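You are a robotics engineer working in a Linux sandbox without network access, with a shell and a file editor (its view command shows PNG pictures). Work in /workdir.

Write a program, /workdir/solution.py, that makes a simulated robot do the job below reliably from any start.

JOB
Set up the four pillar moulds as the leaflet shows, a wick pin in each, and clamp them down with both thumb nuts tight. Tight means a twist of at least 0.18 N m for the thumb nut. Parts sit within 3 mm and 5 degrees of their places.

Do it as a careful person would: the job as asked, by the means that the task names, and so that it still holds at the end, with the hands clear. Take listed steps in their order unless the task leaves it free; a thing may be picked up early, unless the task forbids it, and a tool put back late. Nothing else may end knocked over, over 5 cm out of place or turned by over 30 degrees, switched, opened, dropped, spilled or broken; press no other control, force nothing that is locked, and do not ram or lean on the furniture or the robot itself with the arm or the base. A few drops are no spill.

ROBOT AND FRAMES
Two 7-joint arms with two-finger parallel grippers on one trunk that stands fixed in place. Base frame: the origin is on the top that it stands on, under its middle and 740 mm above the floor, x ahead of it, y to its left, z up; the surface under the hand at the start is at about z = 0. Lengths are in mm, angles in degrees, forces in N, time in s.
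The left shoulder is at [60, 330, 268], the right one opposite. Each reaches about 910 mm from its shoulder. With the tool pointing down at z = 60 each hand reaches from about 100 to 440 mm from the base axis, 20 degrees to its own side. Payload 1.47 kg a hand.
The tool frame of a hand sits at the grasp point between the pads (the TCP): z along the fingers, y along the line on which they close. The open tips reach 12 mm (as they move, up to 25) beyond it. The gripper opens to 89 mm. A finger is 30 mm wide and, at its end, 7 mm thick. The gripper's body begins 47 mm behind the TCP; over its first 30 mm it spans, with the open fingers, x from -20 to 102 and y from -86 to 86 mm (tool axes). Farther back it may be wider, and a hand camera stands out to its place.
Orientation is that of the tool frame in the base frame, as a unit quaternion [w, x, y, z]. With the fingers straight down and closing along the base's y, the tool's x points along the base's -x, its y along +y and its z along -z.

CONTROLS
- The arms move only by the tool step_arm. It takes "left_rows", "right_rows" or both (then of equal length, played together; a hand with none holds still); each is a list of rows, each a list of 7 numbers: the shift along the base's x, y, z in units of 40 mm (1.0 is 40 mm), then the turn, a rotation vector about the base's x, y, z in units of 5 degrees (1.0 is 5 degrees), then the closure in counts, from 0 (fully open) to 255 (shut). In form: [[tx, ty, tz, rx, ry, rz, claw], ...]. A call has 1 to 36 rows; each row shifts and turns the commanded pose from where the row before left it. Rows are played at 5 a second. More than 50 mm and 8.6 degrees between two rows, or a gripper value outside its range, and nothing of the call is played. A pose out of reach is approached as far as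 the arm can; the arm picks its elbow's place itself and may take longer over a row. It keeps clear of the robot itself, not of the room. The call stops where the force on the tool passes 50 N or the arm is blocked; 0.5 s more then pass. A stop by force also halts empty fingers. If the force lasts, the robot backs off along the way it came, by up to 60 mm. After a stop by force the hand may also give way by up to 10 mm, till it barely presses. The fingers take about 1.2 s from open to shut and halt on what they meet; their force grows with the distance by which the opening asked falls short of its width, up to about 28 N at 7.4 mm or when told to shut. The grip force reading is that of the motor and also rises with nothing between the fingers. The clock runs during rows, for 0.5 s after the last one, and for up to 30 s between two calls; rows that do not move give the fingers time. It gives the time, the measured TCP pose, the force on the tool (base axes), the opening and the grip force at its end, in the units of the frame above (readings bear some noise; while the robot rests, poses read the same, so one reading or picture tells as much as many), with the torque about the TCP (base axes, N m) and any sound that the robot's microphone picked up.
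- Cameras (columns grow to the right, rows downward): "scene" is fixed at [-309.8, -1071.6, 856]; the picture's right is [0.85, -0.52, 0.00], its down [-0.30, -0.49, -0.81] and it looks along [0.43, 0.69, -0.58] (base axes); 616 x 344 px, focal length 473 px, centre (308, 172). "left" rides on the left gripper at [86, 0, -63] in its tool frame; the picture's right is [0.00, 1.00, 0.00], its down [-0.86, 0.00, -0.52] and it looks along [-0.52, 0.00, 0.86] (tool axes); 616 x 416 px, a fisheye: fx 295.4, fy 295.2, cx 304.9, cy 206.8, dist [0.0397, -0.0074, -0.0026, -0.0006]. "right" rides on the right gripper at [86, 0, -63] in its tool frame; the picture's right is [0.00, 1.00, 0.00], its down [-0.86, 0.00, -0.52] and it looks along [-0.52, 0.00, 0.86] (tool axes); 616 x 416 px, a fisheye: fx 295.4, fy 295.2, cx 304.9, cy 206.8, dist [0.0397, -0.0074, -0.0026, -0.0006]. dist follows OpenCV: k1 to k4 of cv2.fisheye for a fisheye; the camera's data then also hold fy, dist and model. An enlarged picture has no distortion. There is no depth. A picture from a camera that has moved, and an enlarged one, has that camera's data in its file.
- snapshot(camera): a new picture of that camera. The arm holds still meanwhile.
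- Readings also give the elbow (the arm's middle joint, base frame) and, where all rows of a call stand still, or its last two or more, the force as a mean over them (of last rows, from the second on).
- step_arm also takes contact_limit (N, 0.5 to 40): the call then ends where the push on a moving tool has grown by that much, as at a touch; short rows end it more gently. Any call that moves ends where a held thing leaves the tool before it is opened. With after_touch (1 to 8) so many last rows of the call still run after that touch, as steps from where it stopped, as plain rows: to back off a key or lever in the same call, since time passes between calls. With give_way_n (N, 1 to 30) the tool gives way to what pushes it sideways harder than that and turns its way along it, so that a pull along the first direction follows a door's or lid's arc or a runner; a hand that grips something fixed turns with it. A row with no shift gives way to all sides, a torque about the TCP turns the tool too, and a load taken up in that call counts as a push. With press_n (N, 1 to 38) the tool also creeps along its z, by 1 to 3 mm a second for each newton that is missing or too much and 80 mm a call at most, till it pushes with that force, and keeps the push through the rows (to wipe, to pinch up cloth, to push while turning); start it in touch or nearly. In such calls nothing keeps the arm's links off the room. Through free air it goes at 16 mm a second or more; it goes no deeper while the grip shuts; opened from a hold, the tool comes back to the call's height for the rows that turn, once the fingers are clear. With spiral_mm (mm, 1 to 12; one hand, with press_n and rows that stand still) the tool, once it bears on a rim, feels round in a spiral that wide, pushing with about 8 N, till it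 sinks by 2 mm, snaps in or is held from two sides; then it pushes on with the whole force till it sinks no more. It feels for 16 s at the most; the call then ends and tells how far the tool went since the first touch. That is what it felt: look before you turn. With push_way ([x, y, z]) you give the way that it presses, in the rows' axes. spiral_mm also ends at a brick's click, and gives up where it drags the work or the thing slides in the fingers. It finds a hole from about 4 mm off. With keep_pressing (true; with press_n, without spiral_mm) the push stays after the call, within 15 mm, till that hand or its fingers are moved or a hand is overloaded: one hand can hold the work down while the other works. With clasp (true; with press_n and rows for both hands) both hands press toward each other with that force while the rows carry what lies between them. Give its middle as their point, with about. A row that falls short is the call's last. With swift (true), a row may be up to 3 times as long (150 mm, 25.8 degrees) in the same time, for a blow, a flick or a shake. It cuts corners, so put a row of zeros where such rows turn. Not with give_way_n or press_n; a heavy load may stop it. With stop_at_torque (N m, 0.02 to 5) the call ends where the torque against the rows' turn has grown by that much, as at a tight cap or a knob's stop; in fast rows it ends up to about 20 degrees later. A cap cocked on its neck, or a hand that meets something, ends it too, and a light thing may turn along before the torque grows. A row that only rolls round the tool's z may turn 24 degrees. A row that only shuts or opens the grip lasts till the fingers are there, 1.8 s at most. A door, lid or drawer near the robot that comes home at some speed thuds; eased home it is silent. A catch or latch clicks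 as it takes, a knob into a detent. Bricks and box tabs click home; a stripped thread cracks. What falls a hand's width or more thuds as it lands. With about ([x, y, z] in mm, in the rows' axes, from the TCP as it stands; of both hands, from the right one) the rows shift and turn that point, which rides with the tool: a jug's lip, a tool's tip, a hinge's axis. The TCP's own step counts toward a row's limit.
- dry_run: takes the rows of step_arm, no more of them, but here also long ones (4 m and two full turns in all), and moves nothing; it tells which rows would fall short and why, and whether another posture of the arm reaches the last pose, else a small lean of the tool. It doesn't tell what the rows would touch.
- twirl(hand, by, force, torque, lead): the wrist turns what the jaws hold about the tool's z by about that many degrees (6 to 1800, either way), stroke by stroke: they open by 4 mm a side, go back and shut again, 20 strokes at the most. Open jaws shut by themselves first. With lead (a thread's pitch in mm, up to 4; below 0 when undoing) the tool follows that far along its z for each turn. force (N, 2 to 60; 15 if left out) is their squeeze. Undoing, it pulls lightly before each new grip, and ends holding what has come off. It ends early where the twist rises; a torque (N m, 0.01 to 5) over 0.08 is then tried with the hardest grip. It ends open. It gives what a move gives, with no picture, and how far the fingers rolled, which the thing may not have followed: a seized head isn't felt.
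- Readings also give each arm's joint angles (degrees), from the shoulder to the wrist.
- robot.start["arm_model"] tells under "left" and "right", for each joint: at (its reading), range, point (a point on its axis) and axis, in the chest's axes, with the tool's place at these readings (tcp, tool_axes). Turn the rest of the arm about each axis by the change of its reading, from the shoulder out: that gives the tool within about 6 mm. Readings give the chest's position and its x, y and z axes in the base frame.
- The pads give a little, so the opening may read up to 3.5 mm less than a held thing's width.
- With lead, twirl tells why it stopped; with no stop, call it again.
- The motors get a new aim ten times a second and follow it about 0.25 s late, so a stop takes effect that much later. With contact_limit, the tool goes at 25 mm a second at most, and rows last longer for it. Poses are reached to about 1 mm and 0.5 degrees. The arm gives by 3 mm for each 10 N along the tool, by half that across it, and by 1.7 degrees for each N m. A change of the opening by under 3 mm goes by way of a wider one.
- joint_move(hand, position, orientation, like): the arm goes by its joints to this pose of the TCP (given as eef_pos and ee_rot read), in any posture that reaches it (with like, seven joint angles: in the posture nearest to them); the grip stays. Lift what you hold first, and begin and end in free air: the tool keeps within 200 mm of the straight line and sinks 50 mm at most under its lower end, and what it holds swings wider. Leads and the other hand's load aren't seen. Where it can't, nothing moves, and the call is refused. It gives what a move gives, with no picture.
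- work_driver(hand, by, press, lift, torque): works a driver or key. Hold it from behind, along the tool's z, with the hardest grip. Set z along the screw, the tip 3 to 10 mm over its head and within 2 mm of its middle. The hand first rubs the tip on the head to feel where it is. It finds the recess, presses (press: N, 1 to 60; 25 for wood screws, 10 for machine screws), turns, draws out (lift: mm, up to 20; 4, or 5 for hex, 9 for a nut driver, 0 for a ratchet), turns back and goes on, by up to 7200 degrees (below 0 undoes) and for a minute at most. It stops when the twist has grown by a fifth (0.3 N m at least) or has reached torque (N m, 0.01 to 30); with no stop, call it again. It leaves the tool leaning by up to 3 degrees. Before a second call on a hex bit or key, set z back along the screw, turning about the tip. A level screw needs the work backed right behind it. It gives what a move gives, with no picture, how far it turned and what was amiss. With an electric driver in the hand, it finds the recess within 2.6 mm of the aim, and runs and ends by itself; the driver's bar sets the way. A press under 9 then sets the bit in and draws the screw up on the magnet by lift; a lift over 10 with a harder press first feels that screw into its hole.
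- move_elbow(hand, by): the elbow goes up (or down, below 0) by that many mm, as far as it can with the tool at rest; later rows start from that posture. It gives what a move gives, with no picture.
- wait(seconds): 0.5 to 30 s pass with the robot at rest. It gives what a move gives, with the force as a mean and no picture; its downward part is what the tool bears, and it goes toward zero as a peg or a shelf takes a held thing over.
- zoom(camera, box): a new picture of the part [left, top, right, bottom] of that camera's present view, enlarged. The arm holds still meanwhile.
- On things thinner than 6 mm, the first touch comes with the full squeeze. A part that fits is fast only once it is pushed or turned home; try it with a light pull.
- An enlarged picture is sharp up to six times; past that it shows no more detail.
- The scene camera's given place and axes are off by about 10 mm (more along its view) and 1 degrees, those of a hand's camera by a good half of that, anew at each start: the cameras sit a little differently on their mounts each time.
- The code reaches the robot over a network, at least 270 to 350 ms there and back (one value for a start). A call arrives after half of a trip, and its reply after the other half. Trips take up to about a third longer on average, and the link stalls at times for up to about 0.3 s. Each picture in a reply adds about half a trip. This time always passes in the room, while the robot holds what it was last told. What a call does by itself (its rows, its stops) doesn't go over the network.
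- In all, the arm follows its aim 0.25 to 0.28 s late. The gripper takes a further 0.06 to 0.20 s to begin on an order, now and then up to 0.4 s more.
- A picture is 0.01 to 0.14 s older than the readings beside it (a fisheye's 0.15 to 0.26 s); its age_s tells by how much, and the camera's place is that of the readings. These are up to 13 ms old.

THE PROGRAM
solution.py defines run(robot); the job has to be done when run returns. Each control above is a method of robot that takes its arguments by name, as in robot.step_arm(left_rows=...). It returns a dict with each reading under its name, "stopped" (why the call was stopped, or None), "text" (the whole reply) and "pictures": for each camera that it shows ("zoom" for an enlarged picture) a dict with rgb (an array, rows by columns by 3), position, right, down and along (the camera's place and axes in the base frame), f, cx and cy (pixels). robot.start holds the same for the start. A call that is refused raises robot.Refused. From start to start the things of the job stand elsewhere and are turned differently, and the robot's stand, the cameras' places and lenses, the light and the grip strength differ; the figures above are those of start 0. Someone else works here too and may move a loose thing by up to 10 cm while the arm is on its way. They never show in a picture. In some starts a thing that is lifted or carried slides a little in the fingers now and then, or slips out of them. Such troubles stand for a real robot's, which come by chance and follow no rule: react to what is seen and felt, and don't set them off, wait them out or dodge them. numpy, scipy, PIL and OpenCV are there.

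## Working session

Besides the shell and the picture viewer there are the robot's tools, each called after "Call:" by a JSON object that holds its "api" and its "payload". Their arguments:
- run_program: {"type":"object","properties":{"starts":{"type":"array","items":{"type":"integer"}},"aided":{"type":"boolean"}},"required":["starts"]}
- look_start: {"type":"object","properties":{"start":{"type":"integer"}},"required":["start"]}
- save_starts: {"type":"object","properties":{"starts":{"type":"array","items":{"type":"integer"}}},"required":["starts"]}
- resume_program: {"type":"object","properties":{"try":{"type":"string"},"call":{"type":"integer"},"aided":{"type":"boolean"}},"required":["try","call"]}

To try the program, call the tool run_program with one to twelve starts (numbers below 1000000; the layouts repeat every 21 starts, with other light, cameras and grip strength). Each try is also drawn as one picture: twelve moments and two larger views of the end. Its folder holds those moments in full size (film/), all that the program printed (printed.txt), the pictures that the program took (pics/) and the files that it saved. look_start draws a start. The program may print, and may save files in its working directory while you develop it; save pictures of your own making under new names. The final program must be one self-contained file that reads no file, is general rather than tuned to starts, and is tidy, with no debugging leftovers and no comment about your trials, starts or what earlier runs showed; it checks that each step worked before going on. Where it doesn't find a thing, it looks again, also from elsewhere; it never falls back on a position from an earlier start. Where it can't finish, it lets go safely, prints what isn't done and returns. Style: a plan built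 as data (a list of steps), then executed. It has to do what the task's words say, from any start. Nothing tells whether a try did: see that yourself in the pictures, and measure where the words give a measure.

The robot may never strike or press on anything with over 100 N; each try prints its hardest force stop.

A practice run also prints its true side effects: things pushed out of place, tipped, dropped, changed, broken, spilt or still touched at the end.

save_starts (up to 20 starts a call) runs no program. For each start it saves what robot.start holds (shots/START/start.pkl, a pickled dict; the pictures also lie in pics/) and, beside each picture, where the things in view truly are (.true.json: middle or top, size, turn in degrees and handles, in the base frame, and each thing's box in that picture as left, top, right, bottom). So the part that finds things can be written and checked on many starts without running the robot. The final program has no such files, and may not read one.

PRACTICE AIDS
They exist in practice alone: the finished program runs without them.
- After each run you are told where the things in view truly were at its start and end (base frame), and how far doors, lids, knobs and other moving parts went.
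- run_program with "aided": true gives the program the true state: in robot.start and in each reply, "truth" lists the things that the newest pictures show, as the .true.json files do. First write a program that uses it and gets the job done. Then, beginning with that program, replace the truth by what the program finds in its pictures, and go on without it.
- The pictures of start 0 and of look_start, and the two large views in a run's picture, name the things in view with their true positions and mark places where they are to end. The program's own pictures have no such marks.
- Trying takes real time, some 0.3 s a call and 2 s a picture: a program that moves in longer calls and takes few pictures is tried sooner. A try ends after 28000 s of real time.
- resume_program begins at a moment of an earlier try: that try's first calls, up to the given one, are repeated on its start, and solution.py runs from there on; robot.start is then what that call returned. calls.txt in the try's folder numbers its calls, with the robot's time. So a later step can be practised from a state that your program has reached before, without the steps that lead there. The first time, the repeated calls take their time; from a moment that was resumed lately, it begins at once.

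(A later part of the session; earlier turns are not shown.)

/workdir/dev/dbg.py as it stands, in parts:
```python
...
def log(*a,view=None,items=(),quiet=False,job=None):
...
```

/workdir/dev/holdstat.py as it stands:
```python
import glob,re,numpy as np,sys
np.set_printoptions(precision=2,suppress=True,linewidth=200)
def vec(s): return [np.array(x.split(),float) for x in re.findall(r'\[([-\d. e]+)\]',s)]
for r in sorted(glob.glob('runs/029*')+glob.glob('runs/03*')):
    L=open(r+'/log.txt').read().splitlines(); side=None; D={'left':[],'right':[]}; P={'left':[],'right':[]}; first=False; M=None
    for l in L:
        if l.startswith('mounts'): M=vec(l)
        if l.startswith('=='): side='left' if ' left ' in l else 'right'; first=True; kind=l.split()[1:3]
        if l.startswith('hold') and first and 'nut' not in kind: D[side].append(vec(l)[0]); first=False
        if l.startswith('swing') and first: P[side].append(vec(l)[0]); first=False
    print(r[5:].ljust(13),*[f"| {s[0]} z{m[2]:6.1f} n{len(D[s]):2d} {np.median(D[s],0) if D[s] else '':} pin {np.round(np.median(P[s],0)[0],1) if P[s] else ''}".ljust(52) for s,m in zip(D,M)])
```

Call:
{"api": "run_program", "payload": {"starts": [147,14,171,172,173,174,175,176,177,178,179,180]}}

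```text
start 147: the program ran to its end; ended at 1640 s after 751 calls; force stops 0; side effects: none; picture: runs/033_start147/film.png
truly, at the start (base frame, mm): mould base plate middle [339.0, -93.0, 70.0], turned -94.0 degrees; red mould foot middle [330.0, 151.0, 10.0], turned 29.0 degrees; wick pin middle [387.0, -319.0, 50.0], turned -115.0 degrees; widest mould tube middle [207.0, -9.0, 45.0], turned -134.0 degrees; red centring cap middle [270.0, -345.0, 7.0], turned -76.0 degrees; wick pin middle [324.0, -435.0, 50.0], turned -62.0 degrees; wide mould tube middle [616.0, 164.0, 45.0], turned 18.0 degrees; yellow centring cap middle [108.0, -14.0, 7.0], turned 128.0 degrees; green mould foot middle [39.0, -122.0, 10.0], turned -9.0 degrees; wick pin middle [357.0, -393.0, 50.0], turned -94.0 degrees; slim mould tube middle [302.0, 283.0, 45.0], turned 84.0 degrees; green centring cap middle [489.0, -491.0, 7.0], turned -104.0 degrees; blue mould foot middle [87.0, 190.0, 10.0], turned -133.0 degrees; wick pin middle [433.0, -428.0, 50.0], turned -112.0 degrees; slimmest mould tube middle [500.0, 80.0, 45.0], turned 28.0 degrees; blue centring cap middle [346.0, -555.0, 7.0], turned 113.0 degrees
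truly, at the end (base frame, mm): mould base plate middle [339.0, -93.0, 70.0], turned -94.0 degrees; red mould foot middle [346.0, 8.0, 20.0], turned 15.0 degrees; widest mould tube middle [346.0, 8.0, 65.0], turned -137.0 degrees; red centring cap middle [346.0, 8.0, 109.0], turned -19.0 degrees; yellow mould foot middle [341.0, -67.0, 20.0], turned -138.0 degrees; wide mould tube middle [342.0, -66.0, 65.0], turned 68.0 degrees; yellow centring cap middle [342.0, -66.0, 109.0], turned 15.0 degrees; green mould foot middle [337.0, -134.0, 20.0], turned -73.0 degrees; slim mould tube middle [338.0, -134.0, 65.0], turned 51.0 degrees; green centring cap middle [338.0, -135.0, 109.0], turned -48.0 degrees; blue mould foot middle [332.0, -196.0, 20.0], turned 45.0 degrees; slimmest mould tube middle [333.0, -196.0, 65.0], turned 3.0 degrees; blue centring cap middle [333.0, -196.0, 109.0], turned -180.0 degrees; clamp bar middle [340.0, -93.0, 123.0], turned -94.0 degrees; thumb nut middle [348.0, 57.0, 138.0], turned -48.0 degrees; thumb nut middle [330.0, -242.0, 138.0], turned -148.0 degrees
The moulds are set up and clamped.

start 14: the program ran to its end; ended at 1505 s after 711 calls; force stops 0; side effects: none; picture: runs/033_start14/film.png
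truly, at the start (base frame, mm): mould base plate middle [328.0, 174.0, 70.0], turned -88.0 degrees; red mould foot middle [517.0, 527.0, 10.0], turned -176.0 degrees; wick pin middle [277.0, -105.0, 50.0], turned -68.0 degrees; widest mould tube middle [283.0, 457.0, 45.0], turned -125.0 degrees; red centring cap middle [388.0, -301.0, 7.0], turned 126.0 degrees; yellow mould foot middle [84.0, 191.0, 10.0], turned 7.0 degrees; wick pin middle [407.0, -113.0, 50.0], turned -62.0 degrees; wide mould tube middle [208.0, 289.0, 45.0], turned -166.0 degrees; yellow centring cap middle [199.0, 171.0, 7.0], turned -173.0 degrees; green mould foot middle [304.0, 568.0, 10.0], turned 96.0 degrees; wick pin middle [442.0, -30.0, 50.0], turned -58.0 degrees; slim mould tube middle [140.0, 456.0, 45.0], turned 124.0 degrees; green centring cap middle [503.0, -236.0, 7.0], turned 76.0 degrees; blue mould foot middle [186.0, 519.0, 10.0], turned 9.0 degrees; wick pin middle [414.0, -181.0, 50.0], turned -98.0 degrees; slimmest mould tube middle [123.0, 96.0, 45.0], turned -4.0 degrees
truly, at the end (base frame, mm): mould base plate middle [325.0, 173.0, 70.0], turned -87.0 degrees; red mould foot middle [319.0, 273.0, 20.0], turned 147.0 degrees; widest mould tube middle [319.0, 273.0, 65.0], turned -172.0 degrees; red centring cap middle [319.0, 273.0, 109.0], turned 178.0 degrees; yellow mould foot middle [323.0, 199.0, 20.0], turned 9.0 degrees; wide mould tube middle [323.0, 198.0, 65.0], turned 166.0 degrees; yellow centring cap middle [324.0, 199.0, 109.0], turned 179.0 degrees; green mould foot middle [328.0, 131.0, 20.0], turned -31.0 degrees; slim mould tube middle [327.0, 131.0, 65.0], turned -4.0 degrees; green centring cap middle [327.0, 130.0, 109.0], turned 139.0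 degrees; blue mould foot middle [330.0, 70.0, 20.0], turned -33.0 degrees; slimmest mould tube middle [330.0, 70.0, 65.0], turned 18.0 degrees; blue centring cap middle [331.0, 70.0, 109.0], turned 167.0 degrees; clamp bar middle [326.0, 173.0, 123.0], turned -87.0 degrees; thumb nut middle [317.0, 323.0, 139.0], turned 158.0 degrees; thumb nut middle [334.0, 23.0, 138.0], turned 52.0 degrees
The moulds are set up and clamped.

start 171: the program ran to its end; ended at 2012 s after 981 calls; force stops 0; side effects: none; picture: runs/033_start171/film.png
truly, at the start (base frame, mm): mould base plate middle [376.0, 73.0, 70.0], turned -89.0 degrees; red mould foot middle [207.0, 17.0, 10.0], turned -176.0 degrees; wick pin middle [421.0, -171.0, 50.0], turned -61.0 degrees; widest mould tube middle [151.0, 415.0, 45.0], turned -29.0 degrees; red centring cap middle [327.0, -222.0, 7.0], turned -97.0 degrees; yellow mould foot middle [230.0, 130.0, 10.0], turned -98.0 degrees; wick pin middle [393.0, -277.0, 50.0], turned -73.0 degrees; wide mould tube middle [279.0, 433.0, 45.0], turned 142.0 degrees; yellow centring cap middle [391.0, -380.0, 7.0], turned -137.0 degrees; wick pin middle [500.0, -151.0, 50.0], turned -59.0 degrees; slim mould tube middle [328.0, 327.0, 45.0], turned 17.0 degrees; green centring cap middle [595.0, -342.0, 7.0], turned -109.0 degrees; blue mould foot middle [402.0, 316.0, 10.0], turned 3.0 degrees; wick pin middle [458.0, -308.0, 50.0], turned -72.0 degrees; slimmest mould tube middle [415.0, 384.0, 45.0], turned -7.0 degrees; blue centring cap middle [254.0, -75.0, 7.0], turned -87.0 degrees
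truly, at the end (base frame, mm): mould base plate middle [376.0, 74.0, 70.0], turned -88.0 degrees; red mould foot middle [374.0, 173.0, 20.0], turned 166.0 degrees; widest mould tube middle [374.0, 173.0, 65.0], turned -127.0 degrees; yellow mould foot middle [375.0, 100.0, 20.0], turned -116.0 degrees; wide mould tube middle [376.0, 100.0, 65.0], turned 87.0 degrees; yellow centring cap middle [376.0, 100.0, 109.0], turned -48.0 degrees; green mould foot middle [377.0, 31.0, 20.0], turned 120.0 degrees; slim mould tube middle [376.0, 30.0, 65.0], turned -31.0 degrees; green centring cap middle [377.0, 30.0, 109.0], turned -48.0 degrees; blue mould foot middle [379.0, -30.0, 20.0], turned -153.0 degrees; slimmest mould tube middle [379.0, -30.0, 65.0], turned -56.0 degrees; blue centring cap middle [379.0, -30.0, 109.0], turned -106.0 degrees; clamp bar middle [376.0, 74.0, 123.0], turned -89.0 degrees; thumb nut middle [372.0, 223.0, 139.0], turned -15.0 degrees; thumb nut middle [380.0, -76.0, 138.0], turned -154.0 degrees; grooved post middle [149.0, -594.0, 84.0], turned -90.0 degrees
set in the foot of the blue mould: the blue foot is not where it was
set in the pin of the yellow mould: the left arm did not get through (it fell short)
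set in the pin of the blue mould: the right arm did not get through (stopped in row 7 (right hand): the held thing left the tool; the commanded pose is now the measured one)
set in the cap of the yellow mould: the right arm did not get through (stopped in row 9 (right hand): the held thing left the tool; the commanded pose is now the measured one)
The moulds are set up and clamped.

start 172: the program ran to its end; ended at 1537 s after 734 calls; force stops 0; side effects: none; picture: runs/033_start172/film.png
truly, at the start (base frame, mm): mould base plate middle [319.0, 65.0, 70.0], turned -90.0 degrees; red mould foot middle [333.0, 333.0, 10.0], turned -95.0 degrees; wick pin middle [367.0, -161.0, 50.0], turned -96.0 degrees; widest mould tube middle [163.0, 448.0, 45.0], turned -32.0 degrees; red centring cap middle [404.0, -343.0, 7.0], turned 35.0 degrees; yellow mould foot middle [229.0, 308.0, 10.0], turned 151.0 degrees; wick pin middle [284.0, -216.0, 50.0], turned -55.0 degrees; wide mould tube middle [321.0, 431.0, 45.0], turned 136.0 degrees; yellow centring cap middle [320.0, -352.0, 7.0], turned 178.0 degrees; green mould foot middle [72.0, 230.0, 10.0], turned 140.0 degrees; wick pin middle [463.0, -115.0, 50.0], turned -83.0 degrees; slim mould tube middle [207.0, 27.0, 45.0], turned 73.0 degrees; green centring cap middle [427.0, -229.0, 7.0], turned 40.0 degrees; blue mould foot middle [408.0, 357.0, 10.0], turned -24.0 degrees; wick pin middle [333.0, -284.0, 50.0], turned -62.0 degrees; slimmest mould tube middle [264.0, -263.0, 45.0], turned 173.0 degrees
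truly, at the end (base frame, mm): mould base plate middle [318.0, 66.0, 70.0], turned -90.0 degrees; red mould foot middle [317.0, 166.0, 20.0], turned -104.0 degrees; widest mould tube middle [316.0, 165.0, 65.0], turned -122.0 degrees; red centring cap middle [316.0, 165.0, 109.0], turned 105.0 degrees; yellow mould foot middle [317.0, 92.0, 20.0], turned 102.0 degrees; wide mould tube middle [317.0, 91.0, 65.0], turned 65.0 degrees; yellow centring cap middle [317.0, 91.0, 109.0], turned -122.0 degrees; green mould foot middle [319.0, 24.0, 20.0], turned 161.0 degrees; slim mould tube middle [319.0, 24.0, 65.0], turned 93.0 degrees; green centring cap middle [319.0, 24.0, 109.0], turned 72.0 degrees; blue mould foot middle [318.0, -38.0, 20.0], turned -82.0 degrees; slimmest mould tube middle [317.0, -38.0, 65.0], turned -157.0 degrees; blue centring cap middle [317.0, -38.0, 109.0], turned 7.0 degrees; clamp bar middle [318.0, 66.0, 123.0], turned 90.0 degrees; thumb nut middle [317.0, 216.0, 139.0], turned 67.0 degrees; thumb nut middle [318.0, -84.0, 138.0], turned 105.0 degrees
The moulds are set up and clamped.

start 173: the program ran to its end; ended at 1609 s after 816 calls; force stops 0; side effects: none; picture: runs/033_start173/film.png
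truly, at the start (base frame, mm): mould base plate middle [341.0, 174.0, 70.0], turned -89.0 degrees; red mould foot middle [306.0, 388.0, 10.0], turned -82.0 degrees; wick pin middle [380.0, -49.0, 50.0], turned -83.0 degrees; widest mould tube middle [216.0, 356.0, 45.0], turned -129.0 degrees; red centring cap middle [63.0, -91.0, 7.0], turned 160.0 degrees; yellow mould foot middle [133.0, 437.0, 10.0], turned 167.0 degrees; wick pin middle [357.0, -184.0, 50.0], turned -112.0 degrees; wide mould tube middle [389.0, 433.0, 45.0], turned -121.0 degrees; yellow centring cap middle [522.0, -193.0, 7.0], turned -77.0 degrees; green mould foot middle [182.0, 232.0, 10.0], turned -76.0 degrees; wick pin middle [425.0, -91.0, 50.0], turned -58.0 degrees; slim mould tube middle [469.0, 461.0, 45.0], turned -127.0 degrees; green centring cap middle [167.0, 65.0, 7.0], turned -68.0 degrees; blue mould foot middle [309.0, 479.0, 10.0], turned -160.0 degrees; wick pin middle [413.0, -144.0, 50.0], turned -67.0 degrees; slimmest mould tube middle [228.0, 147.0, 45.0], turned 106.0 degrees
truly, at the end (base frame, mm): mould base plate middle [341.0, 174.0, 70.0], turned -89.0 degrees; red mould foot middle [340.0, 274.0, 20.0], turned -101.0 degrees; widest mould tube middle [339.0, 274.0, 65.0], turned 173.0 degrees; red centring cap middle [339.0, 273.0, 109.0], turned -99.0 degrees; yellow mould foot middle [341.0, 201.0, 20.0], turned 38.0 degrees; wide mould tube middle [341.0, 201.0, 65.0], turned -160.0 degrees; yellow centring cap middle [340.0, 200.0, 109.0], turned -5.0 degrees; green mould foot middle [342.0, 132.0, 20.0], turned -115.0 degrees; slim mould tube middle [342.0, 132.0, 65.0], turned 173.0 degrees; green centring cap middle [343.0, 132.0, 109.0],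 turned -37.0 degrees; blue mould foot middle [343.0, 70.0, 20.0], turned 110.0 degrees; slimmest mould tube middle [343.0, 70.0, 65.0], turned 117.0 degrees; blue centring cap middle [343.0, 70.0, 109.0], turned -142.0 degrees; clamp bar middle [341.0, 174.0, 123.0], turned -89.0 degrees; thumb nut middle [343.0, 24.0, 138.0], turned -12.0 degrees; thumb nut middle [339.0, 324.0, 139.0], turned -38.0 degrees
The moulds are set up and clamped.

start 174: the program ran to its end; ended at 1596 s after 781 calls; force stops 0; side effects: none; picture: runs/033_start174/film.png
truly, at the start (base frame, mm): mould base plate middle [389.0, 192.0, 70.0], turned -95.0 degrees; red mould foot middle [247.0, 152.0, 10.0], turned 6.0 degrees; wick pin middle [388.0, -112.0, 50.0], turned -64.0 degrees; widest mould tube middle [537.0, 394.0, 45.0], turned -65.0 degrees; red centring cap middle [420.0, -259.0, 7.0], turned -60.0 degrees; yellow mould foot middle [326.0, 544.0, 10.0], turned -114.0 degrees; wick pin middle [335.0, -41.0, 50.0], turned -126.0 degrees; wide mould tube middle [661.0, 446.0, 45.0], turned -28.0 degrees; yellow centring cap middle [119.0, 4.0, 7.0], turned -163.0 degrees; green mould foot middle [499.0, 500.0, 10.0], turned 172.0 degrees; wick pin middle [455.0, -136.0, 50.0], turned -122.0 degrees; slim mould tube middle [415.0, 421.0, 45.0], turned 58.0 degrees; green centring cap middle [247.0, -242.0, 7.0], turned 144.0 degrees; blue mould foot middle [248.0, 330.0, 10.0], turned 85.0 degrees; wick pin middle [495.0, -189.0, 50.0], turned -98.0 degrees; slimmest mould tube middle [325.0, 457.0, 45.0], turned -112.0 degrees
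truly, at the end (base frame, mm): mould base plate middle [388.0, 192.0, 70.0], turned -95.0 degrees; red mould foot middle [397.0, 292.0, 20.0], turned 1.0 degrees; widest mould tube middle [397.0, 292.0, 65.0], turned -70.0 degrees; red centring cap middle [396.0, 292.0, 109.0], turned -5.0 degrees; yellow mould foot middle [390.0, 219.0, 20.0], turned -163.0 degrees; wide mould tube middle [390.0, 219.0, 65.0], turned -73.0 degrees; yellow centring cap middle [391.0, 219.0, 109.0], turned -68.0 degrees; green mould foot middle [384.0, 150.0, 20.0], turned 178.0 degrees; slim mould tube middle [383.0, 150.0, 65.0], turned 23.0 degrees; green centring cap middle [383.0, 151.0, 109.0], turned 179.0 degrees; blue mould foot middle [378.0, 88.0, 20.0], turned 100.0 degrees; slimmest mould tube middle [378.0, 88.0, 65.0], turned -177.0 degrees; blue centring cap middle [378.0, 89.0, 109.0], turned 52.0 degrees; clamp bar middle [388.0, 193.0, 123.0], turned -95.0 degrees; thumb nut middle [375.0, 43.0, 138.0], turned 115.0 degrees; thumb nut middle [401.0, 341.0, 139.0], turned -14.0 degrees
The moulds are set up and clamped.

start 175: the program ran to its end; ended at 1725 s after 823 calls; force stops 0; side effects: none; picture: runs/033_start175/film.png
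truly, at the start (base frame, mm): mould base plate middle [368.0, 119.0, 70.0], turned -88.0 degrees; red mould foot middle [202.0, 80.0, 10.0], turned -48.0 degrees; wick pin middle [420.0, -157.0, 50.0], turned -78.0 degrees; widest mould tube middle [507.0, 343.0, 45.0], turned 57.0 degrees; red centring cap middle [357.0, -309.0, 7.0], turned -47.0 degrees; yellow mould foot middle [235.0, 215.0, 10.0], turned 154.0 degrees; wick pin middle [462.0, -220.0, 50.0], turned -78.0 degrees; wide mould tube middle [237.0, 320.0, 45.0], turned -6.0 degrees; yellow centring cap middle [638.0, -212.0, 7.0], turned -45.0 degrees; green mould foot middle [630.0, 360.0, 10.0], turned 2.0 degrees; wick pin middle [470.0, -149.0, 50.0], turned -53.0 degrees; slim mould tube middle [384.0, 366.0, 45.0], turned -119.0 degrees; green centring cap middle [262.0, -192.0, 7.0], turned -101.0 degrees; blue mould foot middle [310.0, 459.0, 10.0], turned -98.0 degrees; wick pin middle [443.0, -260.0, 50.0], turned -88.0 degrees; slimmest mould tube middle [173.0, -35.0, 45.0], turned -114.0 degrees
truly, at the end (base frame, mm): mould base plate middle [367.0, 119.0, 70.0], turned -88.0 degrees; red mould foot middle [364.0, 219.0, 20.0], turned -65.0 degrees; widest mould tube middle [363.0, 219.0, 65.0], turned 29.0 degrees; red centring cap middle [363.0, 218.0, 109.0], turned -4.0 degrees; yellow mould foot middle [365.0, 145.0, 20.0], turned 137.0 degrees; wide mould tube middle [365.0, 146.0, 65.0], turned -54.0 degrees; yellow centring cap middle [365.0, 145.0, 109.0], turned 20.0 degrees; green mould foot middle [369.0, 78.0, 20.0], turned 13.0 degrees; slim mould tube middle [369.0, 79.0, 65.0], turned -167.0 degrees; green centring cap middle [369.0, 79.0, 109.0], turned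 -79.0 degrees; blue mould foot middle [371.0, 15.0, 20.0], turned 173.0 degrees; slimmest mould tube middle [371.0, 16.0, 65.0], turned -92.0 degrees; blue centring cap middle [371.0, 16.0, 109.0], turned 153.0 degrees; clamp bar middle [367.0, 118.0, 123.0], turned -87.0 degrees; thumb nut middle [361.0, 269.0, 139.0], turned 40.0 degrees; thumb nut middle [374.0, -31.0, 138.0], turned 163.0 degrees
set in the cap of the yellow mould: the yellow cap is not where it was
The moulds are set up and clamped.

start 176: the program ran to its end; ended at 1764 s after 887 calls; force stops 0; side effects: none; picture: runs/033_start176/film.png
truly, at the start (base frame, mm): mould base plate middle [247.0, 138.0, 70.0], turned 180.0 degrees; red mould foot middle [412.0, -98.0, 10.0], turned -78.0 degrees; wick pin middle [372.0, -265.0, 50.0], turned -101.0 degrees; widest mould tube middle [445.0, 238.0, 45.0], turned -72.0 degrees; red centring cap middle [408.0, -391.0, 7.0], turned -106.0 degrees; yellow mould foot middle [324.0, 336.0, 10.0], turned -82.0 degrees; wick pin middle [430.0, -271.0, 50.0], turned -107.0 degrees; wide mould tube middle [438.0, 412.0, 45.0], turned 80.0 degrees; yellow centring cap middle [316.0, -104.0, 7.0], turned 93.0 degrees; green mould foot middle [513.0, 377.0, 10.0], turned 60.0 degrees; wick pin middle [506.0, -128.0, 50.0], turned -60.0 degrees; slim mould tube middle [300.0, 241.0, 45.0], turned -5.0 degrees; green centring cap middle [227.0, -248.0, 7.0], turned -30.0 degrees; blue mould foot middle [364.0, 230.0, 10.0], turned 16.0 degrees; wick pin middle [432.0, -225.0, 50.0], turned -109.0 degrees; slimmest mould tube middle [183.0, 246.0, 45.0], turned -3.0 degrees
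truly, at the end (base frame, mm): mould base plate middle [247.0, 142.0, 70.0], turned 179.0 degrees; red mould foot middle [347.0, 139.0, 20.0], turned -69.0 degrees; widest mould tube middle [347.0, 139.0, 65.0], turned -94.0 degrees; red centring cap middle [348.0, 139.0, 109.0], turned -122.0 degrees; yellow mould foot middle [274.0, 142.0, 20.0], turned -134.0 degrees; wide mould tube middle [274.0, 142.0, 65.0], turned 28.0 degrees; yellow centring cap middle [273.0, 142.0, 109.0], turned 113.0 degrees; green mould foot middle [205.0, 142.0, 20.0], turned -33.0 degrees; slim mould tube middle [205.0, 141.0, 65.0], turned -37.0 degrees; green centring cap middle [205.0, 141.0, 109.0], turned -21.0 degrees; blue mould foot middle [143.0, 143.0, 20.0], turned -44.0 degrees; slimmest mould tube middle [143.0, 142.0, 65.0], turned -5.0 degrees; blue centring cap middle [142.0, 142.0, 109.0], turned -171.0 degrees; clamp bar middle [248.0, 141.0, 123.0], turned 179.0 degrees; thumb nut middle [97.0, 144.0, 138.0], turned -157.0 degrees; thumb nut middle [397.0, 139.0, 139.0], turned -31.0 degrees
set in the cap of the red mould: the right arm did not get through (stopped in row 11 (right hand): the held thing left the tool; the commanded pose is now the measured one)
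The moulds are set up and clamped.

start 177: the program ran to its end; ended at 1731 s after 847 calls; force stops 0; side effects: none; picture: runs/033_start177/film.png
truly, at the start (base frame, mm): mould base plate middle [325.0, 89.0, 70.0], turned -95.0 degrees; red mould foot middle [212.0, 136.0, 10.0], turned -93.0 degrees; wick pin middle [364.0, -147.0, 50.0], turned -89.0 degrees; widest mould tube middle [530.0, 342.0, 45.0], turned 157.0 degrees; red centring cap middle [101.0, -133.0, 7.0], turned -39.0 degrees; yellow mould foot middle [331.0, 351.0, 10.0], turned 108.0 degrees; wick pin middle [406.0, -171.0, 50.0], turned -88.0 degrees; wide mould tube middle [389.0, 435.0, 45.0], turned 78.0 degrees; yellow centring cap middle [210.0, 55.0, 7.0], turned 98.0 degrees; green mould foot middle [112.0, 512.0, 10.0], turned -95.0 degrees; wick pin middle [451.0, -112.0, 50.0], turned -73.0 degrees; slim mould tube middle [245.0, 431.0, 45.0], turned -103.0 degrees; green centring cap middle [100.0, -227.0, 7.0], turned -23.0 degrees; blue mould foot middle [148.0, 280.0, 10.0], turned -96.0 degrees; wick pin middle [530.0, -206.0, 50.0], turned -98.0 degrees; slimmest mould tube middle [364.0, 510.0, 45.0], turned -102.0 degrees
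truly, at the end (base frame, mm): mould base plate middle [325.0, 90.0, 70.0], turned -96.0 degrees; red mould foot middle [334.0, 190.0, 20.0], turned -108.0 degrees; widest mould tube middle [333.0, 191.0, 65.0], turned 131.0 degrees; red centring cap middle [333.0, 190.0, 109.0], turned -44.0 degrees; yellow mould foot middle [328.0, 116.0, 20.0], turned 62.0 degrees; wide mould tube middle [329.0, 116.0, 65.0], turned 11.0 degrees; yellow centring cap middle [328.0, 116.0, 109.0], turned 83.0 degrees; green mould foot middle [321.0, 49.0, 20.0], turned 121.0 degrees; slim mould tube middle [322.0, 50.0, 65.0], turned -178.0 degrees; green centring cap middle [321.0, 50.0, 109.0], turned -29.0 degrees; blue mould foot middle [316.0, -14.0, 20.0], turned 77.0 degrees; slimmest mould tube middle [316.0, -14.0, 65.0], turned -139.0 degrees; blue centring cap middle [316.0, -14.0, 109.0], turned -62.0 degrees; clamp bar middle [325.0, 91.0, 123.0], turned -96.0 degrees; thumb nut middle [340.0, 239.0, 138.0], turned -177.0 degrees; thumb nut middle [310.0, -59.0, 138.0], turned -26.0 degrees
screw on the nut at the red end: the nut is not where it was
The moulds are set up and clamped.

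start 178: the program ran to its end; ended at 1563 s after 727 calls; force stops 0; side effects: none; picture: runs/033_start178/film.png
truly, at the start (base frame, mm): mould base plate middle [369.0, 15.0, 70.0], turned -90.0 degrees; red mould foot middle [144.0, 63.0, 10.0], turned 154.0 degrees; wick pin middle [406.0, -221.0, 50.0], turned -72.0 degrees; widest mould tube middle [257.0, 388.0, 45.0], turned 12.0 degrees; red centring cap middle [85.0, -170.0, 7.0], turned -45.0 degrees; yellow mould foot middle [157.0, 158.0, 10.0], turned -17.0 degrees; wick pin middle [344.0, -299.0, 50.0], turned -94.0 degrees; wide mould tube middle [508.0, 271.0, 45.0], turned -168.0 degrees; yellow centring cap middle [176.0, -370.0, 7.0], turned 130.0 degrees; green mould foot middle [494.0, 350.0, 10.0], turned -104.0 degrees; wick pin middle [468.0, -181.0, 50.0], turned -85.0 degrees; slim mould tube middle [423.0, 293.0, 45.0], turned -119.0 degrees; green centring cap middle [208.0, -271.0, 7.0], turned -152.0 degrees; blue mould foot middle [225.0, 257.0, 10.0], turned -157.0 degrees; wick pin middle [515.0, -281.0, 50.0], turned -68.0 degrees; slimmest mould tube middle [280.0, 105.0, 45.0], turned 23.0 degrees
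truly, at the end (base frame, mm): mould base plate middle [368.0, 14.0, 70.0], turned -90.0 degrees; red mould foot middle [369.0, 115.0, 20.0], turned 133.0 degrees; widest mould tube middle [370.0, 114.0, 65.0], turned -48.0 degrees; red centring cap middle [370.0, 114.0, 109.0], turned -65.0 degrees; yellow mould foot middle [368.0, 40.0, 20.0], turned -7.0 degrees; wide mould tube middle [367.0, 40.0, 65.0], turned 162.0 degrees; yellow centring cap middle [367.0, 39.0, 109.0], turned -150.0 degrees; green mould foot middle [368.0, -27.0, 20.0], turned -85.0 degrees; slim mould tube middle [368.0, -27.0, 65.0], turned -159.0 degrees; green centring cap middle [368.0, -27.0, 109.0], turned -101.0 degrees; blue mould foot middle [368.0, -90.0, 20.0], turned -104.0 degrees; slimmest mould tube middle [367.0, -89.0, 65.0], turned 24.0 degrees; blue centring cap middle [368.0, -90.0, 109.0], turned 114.0 degrees; clamp bar middle [369.0, 14.0, 123.0], turned -90.0 degrees; thumb nut middle [368.0, -136.0, 138.0], turned -76.0 degrees; thumb nut middle [368.0, 164.0, 138.0], turned 38.0 degrees
The moulds are set up and clamped.

start 179: the program ran to its end; ended at 1743 s after 845 calls; force stops 0; side effects: none; picture: runs/033_start179/film.png
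truly, at the start (base frame, mm): mould base plate middle [303.0, -13.0, 70.0], turned -89.0 degrees; red mould foot middle [172.0, 231.0, 10.0], turned 98.0 degrees; wick pin middle [326.0, -264.0, 50.0], turned -68.0 degrees; widest mould tube middle [401.0, 211.0, 45.0], turned -152.0 degrees; red centring cap middle [259.0, -281.0, 7.0], turned -83.0 degrees; yellow mould foot middle [105.0, 110.0, 10.0], turned 18.0 degrees; wick pin middle [410.0, -180.0, 50.0], turned -113.0 degrees; wide mould tube middle [321.0, 309.0, 45.0], turned 76.0 degrees; yellow centring cap middle [243.0, -388.0, 7.0], turned -141.0 degrees; wick pin middle [386.0, -249.0, 50.0], turned -81.0 degrees; slim mould tube middle [154.0, 419.0, 45.0], turned -27.0 degrees; green centring cap middle [522.0, -369.0, 7.0], turned 68.0 degrees; blue mould foot middle [528.0, 275.0, 10.0], turned -167.0 degrees; wick pin middle [483.0, -285.0, 50.0], turned -81.0 degrees; slimmest mould tube middle [286.0, 212.0, 45.0], turned -169.0 degrees; blue centring cap middle [368.0, -363.0, 7.0], turned -10.0 degrees
truly, at the end (base frame, mm): mould base plate middle [302.0, -12.0, 70.0], turned -89.0 degrees; blue mould foot middle [304.0, -116.0, 20.0], turned 136.0 degrees; slimmest mould tube middle [304.0, -117.0, 65.0], turned 163.0 degrees; clamp bar middle [302.0, -13.0, 123.0], turned -89.0 degrees; thumb nut middle [299.0, 138.0, 140.0], turned 54.0 degrees; thumb nut middle [305.0, -162.0, 138.0], turned 101.0 degrees; grooved post middle [99.0, -644.0, 84.0], turned -90.0 degrees; yellow glass pane middle [259.0, -649.0, 69.0], turned 0.0 degrees; small red candle middle [219.0, 660.0, 47.0], turned -90.0 degrees; small red candle middle [219.0, 610.0, 47.0], turned -90.0 degrees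; small red candle middle [219.0, 560.0, 47.0], turned -90.0 degrees; pane holder middle [259.0, -710.0, 14.0], turned -90.0 degrees; post holder middle [99.0, -725.0, 12.0], turned -90.0 degrees; candle block middle [219.0, 585.0, 13.0], turned -90.0 degrees; brass candle socket middle [299.0, 613.0, 15.0], turned -90.0 degrees; small red candle middle [219.0, 510.0, 47.0], turned -90.0 degrees
set in the tube of the blue mould: the left arm did not get through (stopped in row 10 (left hand): the held thing left the tool; the commanded pose is now the measured one)
The moulds are set up and clamped.

start 180: the program ran to its end; ended at 1610 s after 776 calls; force stops 0; side effects: none; picture: runs/033_start180/film.png
truly, at the start (base frame, mm): mould base plate middle [399.0, 123.0, 70.0], turned -92.0 degrees; red mould foot middle [631.0, 345.0, 10.0], turned 93.0 degrees; wick pin middle [402.0, -78.0, 50.0], turned -88.0 degrees; widest mould tube middle [602.0, 468.0, 45.0], turned 164.0 degrees; red centring cap middle [192.0, -179.0, 7.0], turned 59.0 degrees; yellow mould foot middle [160.0, 423.0, 10.0], turned -171.0 degrees; wick pin middle [471.0, -99.0, 50.0], turned -115.0 degrees; wide mould tube middle [390.0, 462.0, 45.0], turned -161.0 degrees; yellow centring cap middle [234.0, -272.0, 7.0], turned 7.0 degrees; green mould foot middle [307.0, 347.0, 10.0], turned 111.0 degrees; wick pin middle [474.0, -182.0, 50.0], turned -82.0 degrees; slim mould tube middle [310.0, 443.0, 45.0], turned -81.0 degrees; green centring cap middle [564.0, -210.0, 7.0], turned 108.0 degrees; blue mould foot middle [85.0, 167.0, 10.0], turned -16.0 degrees; wick pin middle [442.0, -259.0, 50.0], turned -67.0 degrees; slimmest mould tube middle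 [256.0, 23.0, 45.0], turned -11.0 degrees
truly, at the end (base frame, mm): mould base plate middle [398.0, 124.0, 70.0], turned -92.0 degrees; red mould foot middle [402.0, 223.0, 20.0], turned -9.0 degrees; widest mould tube middle [402.0, 224.0, 65.0], turned 142.0 degrees; red centring cap middle [401.0, 224.0, 109.0], turned -38.0 degrees; yellow mould foot middle [399.0, 149.0, 20.0], turned 67.0 degrees; wide mould tube middle [399.0, 149.0, 65.0], turned 147.0 degrees; yellow centring cap middle [398.0, 149.0, 109.0], turned 44.0 degrees; green mould foot middle [396.0, 82.0, 20.0], turned 69.0 degrees; slim mould tube middle [395.0, 82.0, 65.0], turned -153.0 degrees; green centring cap middle [396.0, 82.0, 109.0], turned 146.0 degrees; blue mould foot middle [395.0, 20.0, 20.0], turned 143.0 degrees; slimmest mould tube middle [396.0, 20.0, 65.0], turned -3.0 degrees; blue centring cap middle [396.0, 20.0, 109.0], turned 179.0 degrees; clamp bar middle [398.0, 124.0, 123.0], turned -92.0 degrees; thumb nut middle [403.0, 273.0, 138.0], turned -136.0 degrees; thumb nut middle [393.0, -26.0, 138.0], turned 94.0 degrees
set in the cap of the red mould: the red cap is not where it was
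The moulds are set up and clamped.
```

```bash
cd /workdir; rm -rf runs/*/pics/*; sed -i "s#glob.glob('runs/029\*')+glob.glob('runs/03\*#glob.glob('runs/'+sys.argv[1]+'*#" dev/holdstat.py; python3 dev/holdstat.py 033; grep -h mounts runs/033_start14*/log.txt; sed -n '/STEP set in the bar/,$p' runs/033_start179/log.txt | grep -v "^dry\|^elbow" | cut -c1-190 | awk '!(/^gauge/ && ++g%2==0)'; cat runs/033_start179/printed.txt | cut -c1-300
```

```text
033_start14   | l z  -2.9 n 8 [-0.53 -0.19  0.02] pin 0.4          | r z   7.8 n 4 [-0.27 -0.06 -0.26] pin             
033_start147  | l z   7.0 n 4 [-0.93 -0.81  0.8 ] pin              | r z -19.7 n 8 [-0.37 -0.46  0.28] pin -0.6        
033_start171  | l z   5.7 n 8 [-0.3  -0.46  0.29] pin -0.5         | r z   8.5 n 5 [-0.59 -0.11 -0.02] pin 0.3         
033_start172  | l z  -9.2 n 7 [-0.68 -0.33  0.32] pin -0.4         | r z  -4.1 n 6 [-0.24 -0.46 -0.12] pin             
033_start173  | l z   0.9 n13 [-0.26 -0.32 -0.18] pin -0.7         | r z  -8.4 n 0  pin                                
033_start174  | l z   8.9 n 9 [-0.69 -0.4   0.25] pin 0.1          | r z  -8.1 n 3 [-0.28 -0.65 -0.25] pin             
033_start175  | l z   4.0 n 6 [-0.64 -0.44  0.26] pin -0.6         | r z -14.9 n 6 [-0.45 -0.48  0.07] pin 1.0         
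033_start176  | l z  -0.1 n 8 [-0.8  -0.41  0.6 ] pin -0.5         | r z  -2.0 n 4 [-0.62 -0.23 -0.12] pin             
033_start177  | l z   6.6 n 8 [-0.96 -0.6   0.73] pin -0.4         | r z -18.3 n 6 [-0.39 -0.09  0.62] pin 1.3         
033_start178  | l z   2.1 n 7 [-0.36 -0.49  0.24] pin -0.6         | r z  -8.0 n 5 [-0.51 -0.25 -0.11] pin 0.1         
033_start179  | l z -11.6 n 6 [-0.55 -0.41  0.42] pin 0.0          | r z   7.3 n 6 [-0.49 -0.17  0.03] pin -0.8        
033_start180  | l z  -6.0 n 8 [-1.04 -0.49  1.1 ] pin -0.4         | r z  -5.0 n 4 [-0.52 -0.29  0.01] pin 0.4         
mounts [ 0.65  2.46 -2.85 -0.4   0.07 -0.49 -0.25 -0.01 -0.16] [-0.59  8.32  7.76  0.29  0.2  -0.33  0.29  0.05 -0.04] [ 86.2   -0.1  -63.04] [ 87.24  -0.06 -62.5 ] [1.39 0.03 0.6 ] [ 0.73 -0.18 -0.6 ] 
mounts [ 4.04 -3.4   6.97 -0.24  0.21  0.2  -0.11  0.13 -0.29] [ -4.59   1.65 -19.74   0.75   0.27  -0.02   0.14  -0.11   0.02] [ 86.15  -0.04 -63.03] [ 83.54  -0.05 -58.53] [ 0.7  -1.21  0.6 ] [ 0.28 -0.52 -0.6 ] 
STEP set in the bar call 600 t=1065
stud [-0.63  0.24  0.  ] 0.99 [107]
stud [-0.49 -0.16  0.  ] 1.0 [108]
study bar [ 221.11 -112.26    0.09] 90.13 1.69 0.99 0.32 [109]
study bar [ 221.11 -112.26    0.09] 90.13 1.69 0.99 0.32 [110]
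study bar [ 221.11 -112.26    0.09] 90.13 1.69 0.99 0.32 [111]
study bar [ 221.11 -112.26    0.09] 90.13 1.69 0.99 0.32 [112]
== bar right 43.55 0.0 -89.87 20.0 1114.0 [  6. -26.  54. 148.  10.  66. -42.] 
see bar [-0.47 -0.    0.  ] 0.96 [113]
see bar [0.13 0.   0.  ] 0.9 [114]
grip 16.2 27.7 [0.47 0.23 0.16] [-0.2 -0.4 -0.1] 
down [ 1.59 -0.23 -0.14] -0.46 [ 0.3  0.6 -1.3] 
study bar [ 329.94 -288.32   -0.53] 10.27 1.17 0.98 0.32 [115]
study bar [ 329.94 -288.32   -0.53] 10.27 1.17 0.98 0.32 [116]
study bar [ 329.94 -288.32   -0.53] 10.27 1.17 0.98 0.32 [117]
study bar [ 329.94 -288.32   -0.53] 10.27 1.17 0.98 0.32 [118]
== bar right 1.35 0.0 -169.73 0.0 1176.3 [-18. -36.  29. 162.  21.  52. -18.] 
see bar [-0.03  0.16  0.  ] 1.0 [119]
see bar [-0.06  0.34  0.  ] 0.95 [120]
grip 16.0 27.5 [0.09 0.55 0.17] [0.7 0.5 0.2] 
ready [0.05 0.07 0.18] [ 0.22 -0.01 -0.26] 
touch [-0.45 -0.63  0.48] [ 0.3  0.7 -2.4] 
check [ 0.35 -2.54  0.26] 0.8 0.97 [121]
STEP screw on the nut at the red end call 692 t=1214
== nut left 4.59 0.0 60.0 0.0 1234.7 [ -20.  -17.   14.  151.    6.   46. -130.] 
see nut [ 0.11 -0.16  0.  ] 0.97 [122]
see nut [ 0.34 -0.26  0.  ] 0.91 [123]
grip 29.0 27.7 [0.07 0.46 1.19] [ 0.1 -0.1  0.6] 
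hold [-0.31 -0.43 -0.25] [-0.   -0.91 -0.  ] 0.92 0.92 [124]
seat [0.33 0.04 0.  ] 0.93 45 [125]
ready [0.57 0.14 0.57] [-0.14 -0.   -0.05] 
touch [-0.63 -0.16 -0.43] [-0.7 -0.4  0.2] 
twirl 450 450.0 None None [299.69 138.11 165.68] 44.1 1289.3 
gauge [-0.73  0.4  -1.79] 134.41 0.85 [126]
STEP run down the nut at the red end call 723 t=1294
twirl 900 900.0 None None [296.99 137.11 162.59] 43.2 1362.4 
gauge [-0.9   0.9  -2.82] 131.59 0.8 [128]
twirl 356.12 356.0 None None [297.58 138.7  160.19] 42.4 1389.0 
gauge [-0.27 -0.29 -0.94] 130.65 0.71 [130]
STEP screw on the nut at the blue end call 736 t=1393
== nut right 19.77 0.0 -100.0 20.0 1422.5 [ 70. -42.  10. 166.   5.  75.  -7.] 
see nut [-1.    1.04  0.  ] 0.99 [132]
see nut [0.24 0.29 0.  ] 0.92 [133]
grip 29.2 28.0 [ 0.24 -0.64 -0.27] [-0.1  0.5  0.4] 
hold [-0.22 -0.11 -0.16] [ 0.   -0.38 -0.  ] 0.91 0.91 [134]
down [0.7  1.54 0.19] 0.19 [0.  0.  0.1] 
== nut right 1.14 0.0 -110.0 0.0 1449.3 [ 60. -43.   7. 167.   6.  56.  -8.] 
see nut [-0.5  -0.79  0.  ] 1.0 [135]
see nut [-0.15  0.5   0.  ] 0.93 [136]
grip 28.7 27.6 [-0.4  -0.54  0.33] [ 0.4 -0.1  0.5] 
hold [-0.08 -0.11 -0.26] [ 0.   -0.25 -0.  ] 0.88 0.88 [137]
seat [-0.4   0.46  0.  ] 0.98 44 [138]
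ready [ 0.16 -0.44  0.07] [ 0.17 -0.14 -0.09] 
touch [ 0.26  0.16 -0.33] [ 0.6 -0.2  0. ] 
twirl 450 450.0 None None [ 303.79 -161.94  164.91] 43.8 1504.2 
gauge [ 0.29 -0.38 -1.78] 134.42 0.89 [139]
STEP run down the nut at the blue end call 789 t=1508
twirl 900 900.0 None None [ 304.29 -161.34  162.31] 41.2 1566.8 
gauge [-0.15 -0.1  -2.38] 132.04 0.85 [141]
twirl 519.42 519.0 None None [ 304.2  -162.05  161.21] 42.4 1616.0 
gauge [ 0.16  0.28 -1.58] 130.47 0.74 [143]
STEP tighten the nut at the blue end call 805 t=1620
twirl 720 362.0 the twist at the wrist rose to the torque asked for None [ 304.   -161.65  159.21] 43.3 1650.2 
gauge [-0.22 -0.18 -0.72] 129.75 0.84 [145]
STEP tighten the nut at the red end call 810 t=1654
== nut right 0.0 0.0 30.0 0.0 1663.2 [  48.   14.   16.  108.   -4.   59. -144.] 
gauge [-0.11  0.03  0.51] 131.16 0.83 [147]
twirl 720 47.0 the twist at the wrist rose to the torque asked for None [298.6  137.25 161.11] 44.1 1689.3 
gauge [-0.08  0.06 -0.09] 131.07 0.82 [149]
STEP tighten the nut at the blue end call 824 t=1693
== nut right 0.09 0.0 -40.0 0.0 1701.2 [ 57. -34. -22. 154. -14.  59. -94.] 
gauge [-0.1  -0.12  0.06] 129.81 0.93 [151]
twirl 720 2.0 the twist at the wrist rose to the torque asked for None [ 304.6  -161.65  160.51] 41.3 1721.8 
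gauge [-0.16  0.16 -0.17] 129.63 0.87 [153]
set in the tube of the blue mould: the left arm did not get through (stopped in row 10 (left hand): the held thing left the tool; the commanded pose is now the measured one)
The moulds are set up and clamped.
```

```bash
cd /workdir && grep -B6 -A6 "^short" runs/033_start171/log.txt | cut -c1-330; grep -c PRESS runs/033*/log.txt | grep -v ":0"; grep -h "^bump\|^fingers\|^lift" runs/033*/log.txt
```

```text
ready [-0.04  0.32 -0.2 ] [ 0.58 -0.19  0.38] 
touch [0.26 0.22 0.4 ] [0.3 0.6 0.8] 
check [0.72 1.02 0.84] 0.26 0.88 [061]
STEP set in the pin of the yellow mould call 315 t=562
elbow 5.09 [120.2 -11.5 -84.3 126.7 -14.8  54.9  65.8] None 
elbow 22.63 [ 173.8  -30.7 -123.1   99.6  -27.7   65.   -20.5] None 
short [493.27 -93.88 177.  ] [ 500.62 -151.07  143.1 ] 15 [175.3 -66.7 -91.6  82.3 -66.8  91.3 -51.9] time: 578.0 left_eef_pos: [492.5, -94.2, 176.8] left_ee_rot: [0.0, -0.426, 0.905, -0.003] left_ft_force: [-0.5, 0.2, -0.2] left_torque: [0.01, -0.02, -0.04] left_grip_width: 19.0 left_finger_force: 0.0 left_joint angles: [175.3,
TROUBLE the left arm did not get through (it fell short) 
short [492.97 -93.58 181.7 ] [493.27 -93.88 197.  ] 2 [175.5 -65.  -92.8  82.  -65.   90.7 -52.4] time: 579.0 left_eef_pos: [492.2, -93.9, 181.5] left_ee_rot: [0.001, -0.427, 0.904, -0.002] left_ft_force: [0.5, -0.4, -0.3] left_torque: [0.01, -0.03, 0.01] left_grip_width: 19.0 left_finger_force: 0.1 left_joint angles: [175.5, -6
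elbow 7.74 [ 94.2 -12.6 -82.9 112.9 -13.4  68.7 -46. ] None 
elbow 4.3 [-35.8 -17.3 -27.4 107.8  -8.1  88.1   8.1] None 
STEP set in the pin of the yellow mould call 332 t=598
== pin right 3.18 0.0 -30.0 0.0 612.3 [  -5.  -19.   15.  152.    6.   47. -146.] 
see pin [ 0.03 -0.44  0.  ] 0.89 [062]
grip 4.9 26.2 [ 0.18 -0.12  0.58] [ 0.3  0.1 -0.3] 
```

```bash
cd /workdir && cat > dev/nutstat.py <<'E'
import glob,re,sys
for r in sorted(sum([glob.glob(f'runs/{a}*') for a in sys.argv[1:]],[])):
    out=[];last=None;g=0
    for l in open(r+'/log.txt'):
        if l.startswith('STEP') and 'nut' in l:
            w=l.split(); out.append('| '+w[1][0].upper()+('r' if 'red' in w else 'b'))
        if out and l.startswith('twirl') and out[-1][2:3]!='S': out.append('t'+l.split()[2].split('.')[0]+('*' if 'None None' not in l else ''))
        if l.startswith('gauge'):
            g+=1
            if g%2: out.append('%.2f'%(float(l.split(']')[1].split()[0])-130))
    s=' '.join(out); s=re.sub(r'\| S\w \S+ ','',s); s=re.sub(r'(R\w).*?(\S+) \|',r'\1 \2 |',s); print(r[5:],s)
E
python3 dev/nutstat.py 033 031
```

```text
031_start147 
031_start148 | Rr 0.90 | Rb 0.58 | Tb t480* -0.79 t11* -0.83 | Tr 0.79 t133* 0.50 | Tb -0.60 t21* -0.55
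031_start152 | Rr 0.62 | Rb 0.59 | Tb t710* -1.08 | Tr 0.41 t183* 0.11 | Tb -1.06 t1* -0.86
031_start153 | Rr 0.31 | Rb 0.47 | Tb t429* -0.62 | Tr 0.87 t149* 0.10 | Tb -0.75 t1* -0.44
031_start154 | Rr 0.36 | Rb 0.46 | Tb t411* -0.55 | Tr 0.56 t152* 0.22 | Tb -0.55 t1* -0.42
031_start158 | Rr 0.76 | Rb 0.42 | Tb t354* -0.36 | Tr 1.08 t432* 0.01 | Tb -0.35 t48* -0.50
031_start160 | Rr 0.10 | Rb 0.86 | Tb t681* -0.92 | Tr -0.14 t133* 0.22 | Tb -0.87 t0* -0.78
031_start161 | Rr 0.77 | Rb 0.26 | Tb t317* -0.47 | Tr 1.04 t166* 0.72 | Tb -0.47 t2* -0.20
031_start163 | Rr 0.78 | Rb 0.60 | Tb t410* -0.74 | Tr 0.69 t172* 0.33 | Tb -0.40 t1* -0.55
031_start165 | Rr 0.41 | Rb 0.84 | Tb t414* -0.43 | Tr 0.40 t163* 0.13 | Tb -0.24 t1* -0.03
031_start167 | Rr 0.53 | Rb 0.69 | Tb t344* -0.41 | Tr 0.63 t21* 0.77 | Tb -0.38 t2* -0.65
031_start170 | Rr 0.94 | Rb 0.70 | Tb t561* -0.95 | Tr 0.65 t484* -0.65 | Tb -1.21 t1* -1.07
033_start14 | Rr 0.57 | Rb 0.50 | Tb t528* -0.39 | Tr 0.82 t193* 0.64 | Tb -0.72 t21* -0.79
033_start147 | Rr 0.79 | Rb 0.52 | Tb t471* -0.93 | Tr 1.57 t611* -0.07 t139* -0.59 | Tb -0.67 t0* -0.63
033_start171 | Rr 0.54 | Rb 0.74 | Tb t357* -0.34 | Tr 0.76 t113* 0.66 | Tb -0.43 t1* -0.19
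033_start172 | Rr 0.66 | Rb 0.23 | Tb t508* -1.04 | Tr 0.77 t114* 0.45 | Tb -0.71 t38* -0.86
033_start173 | Rr 0.70 | Rb 0.81 | Tb t467* -0.52 | Tr 0.48 t144* 0.11 | Tb -0.12 t21* -0.60
033_start174 | Rr 0.61 | Rb 0.60 | Tb t537* -0.75 | Tr 0.75 t141* 0.45 | Tb -1.15 t1* -0.64
033_start175 | Rr 0.65 | Rb 0.38 | Tb t407* -0.46 | Tr 0.69 t85* 0.53 | Tb -0.87 t20* -0.35
033_start176 | Rr -0.24 | Rb 0.80 | Tb t649* -0.91 | Tr 0.38 t118* 0.10 | Tb -0.86 t2* -0.92
033_start177 Sr 3.82 | Rr 0.58 | Rb 0.89 | Tb t720 -0.76 t174* -1.07 | Tr 0.27 t571* -0.88 | Tb -1.50 t1* -0.92
033_start178 | Rr 0.65 | Rb 0.60 | Tb t590* -0.63 | Tr 0.27 t279* -0.05 t139* -0.41 | Tb -0.77 t0* -0.56
033_start179 | Rr 0.65 | Rb 0.47 | Tb t362* -0.25 | Tr 1.16 t47* 1.07 | Tb -0.19 t2* -0.37
033_start180 | Rr 0.80 | Rb 0.99 | Tb t720 -0.83 t119* -1.08 | Tr 0.75 t481* -0.89 | Tb -0.78 t1* -0.73
```

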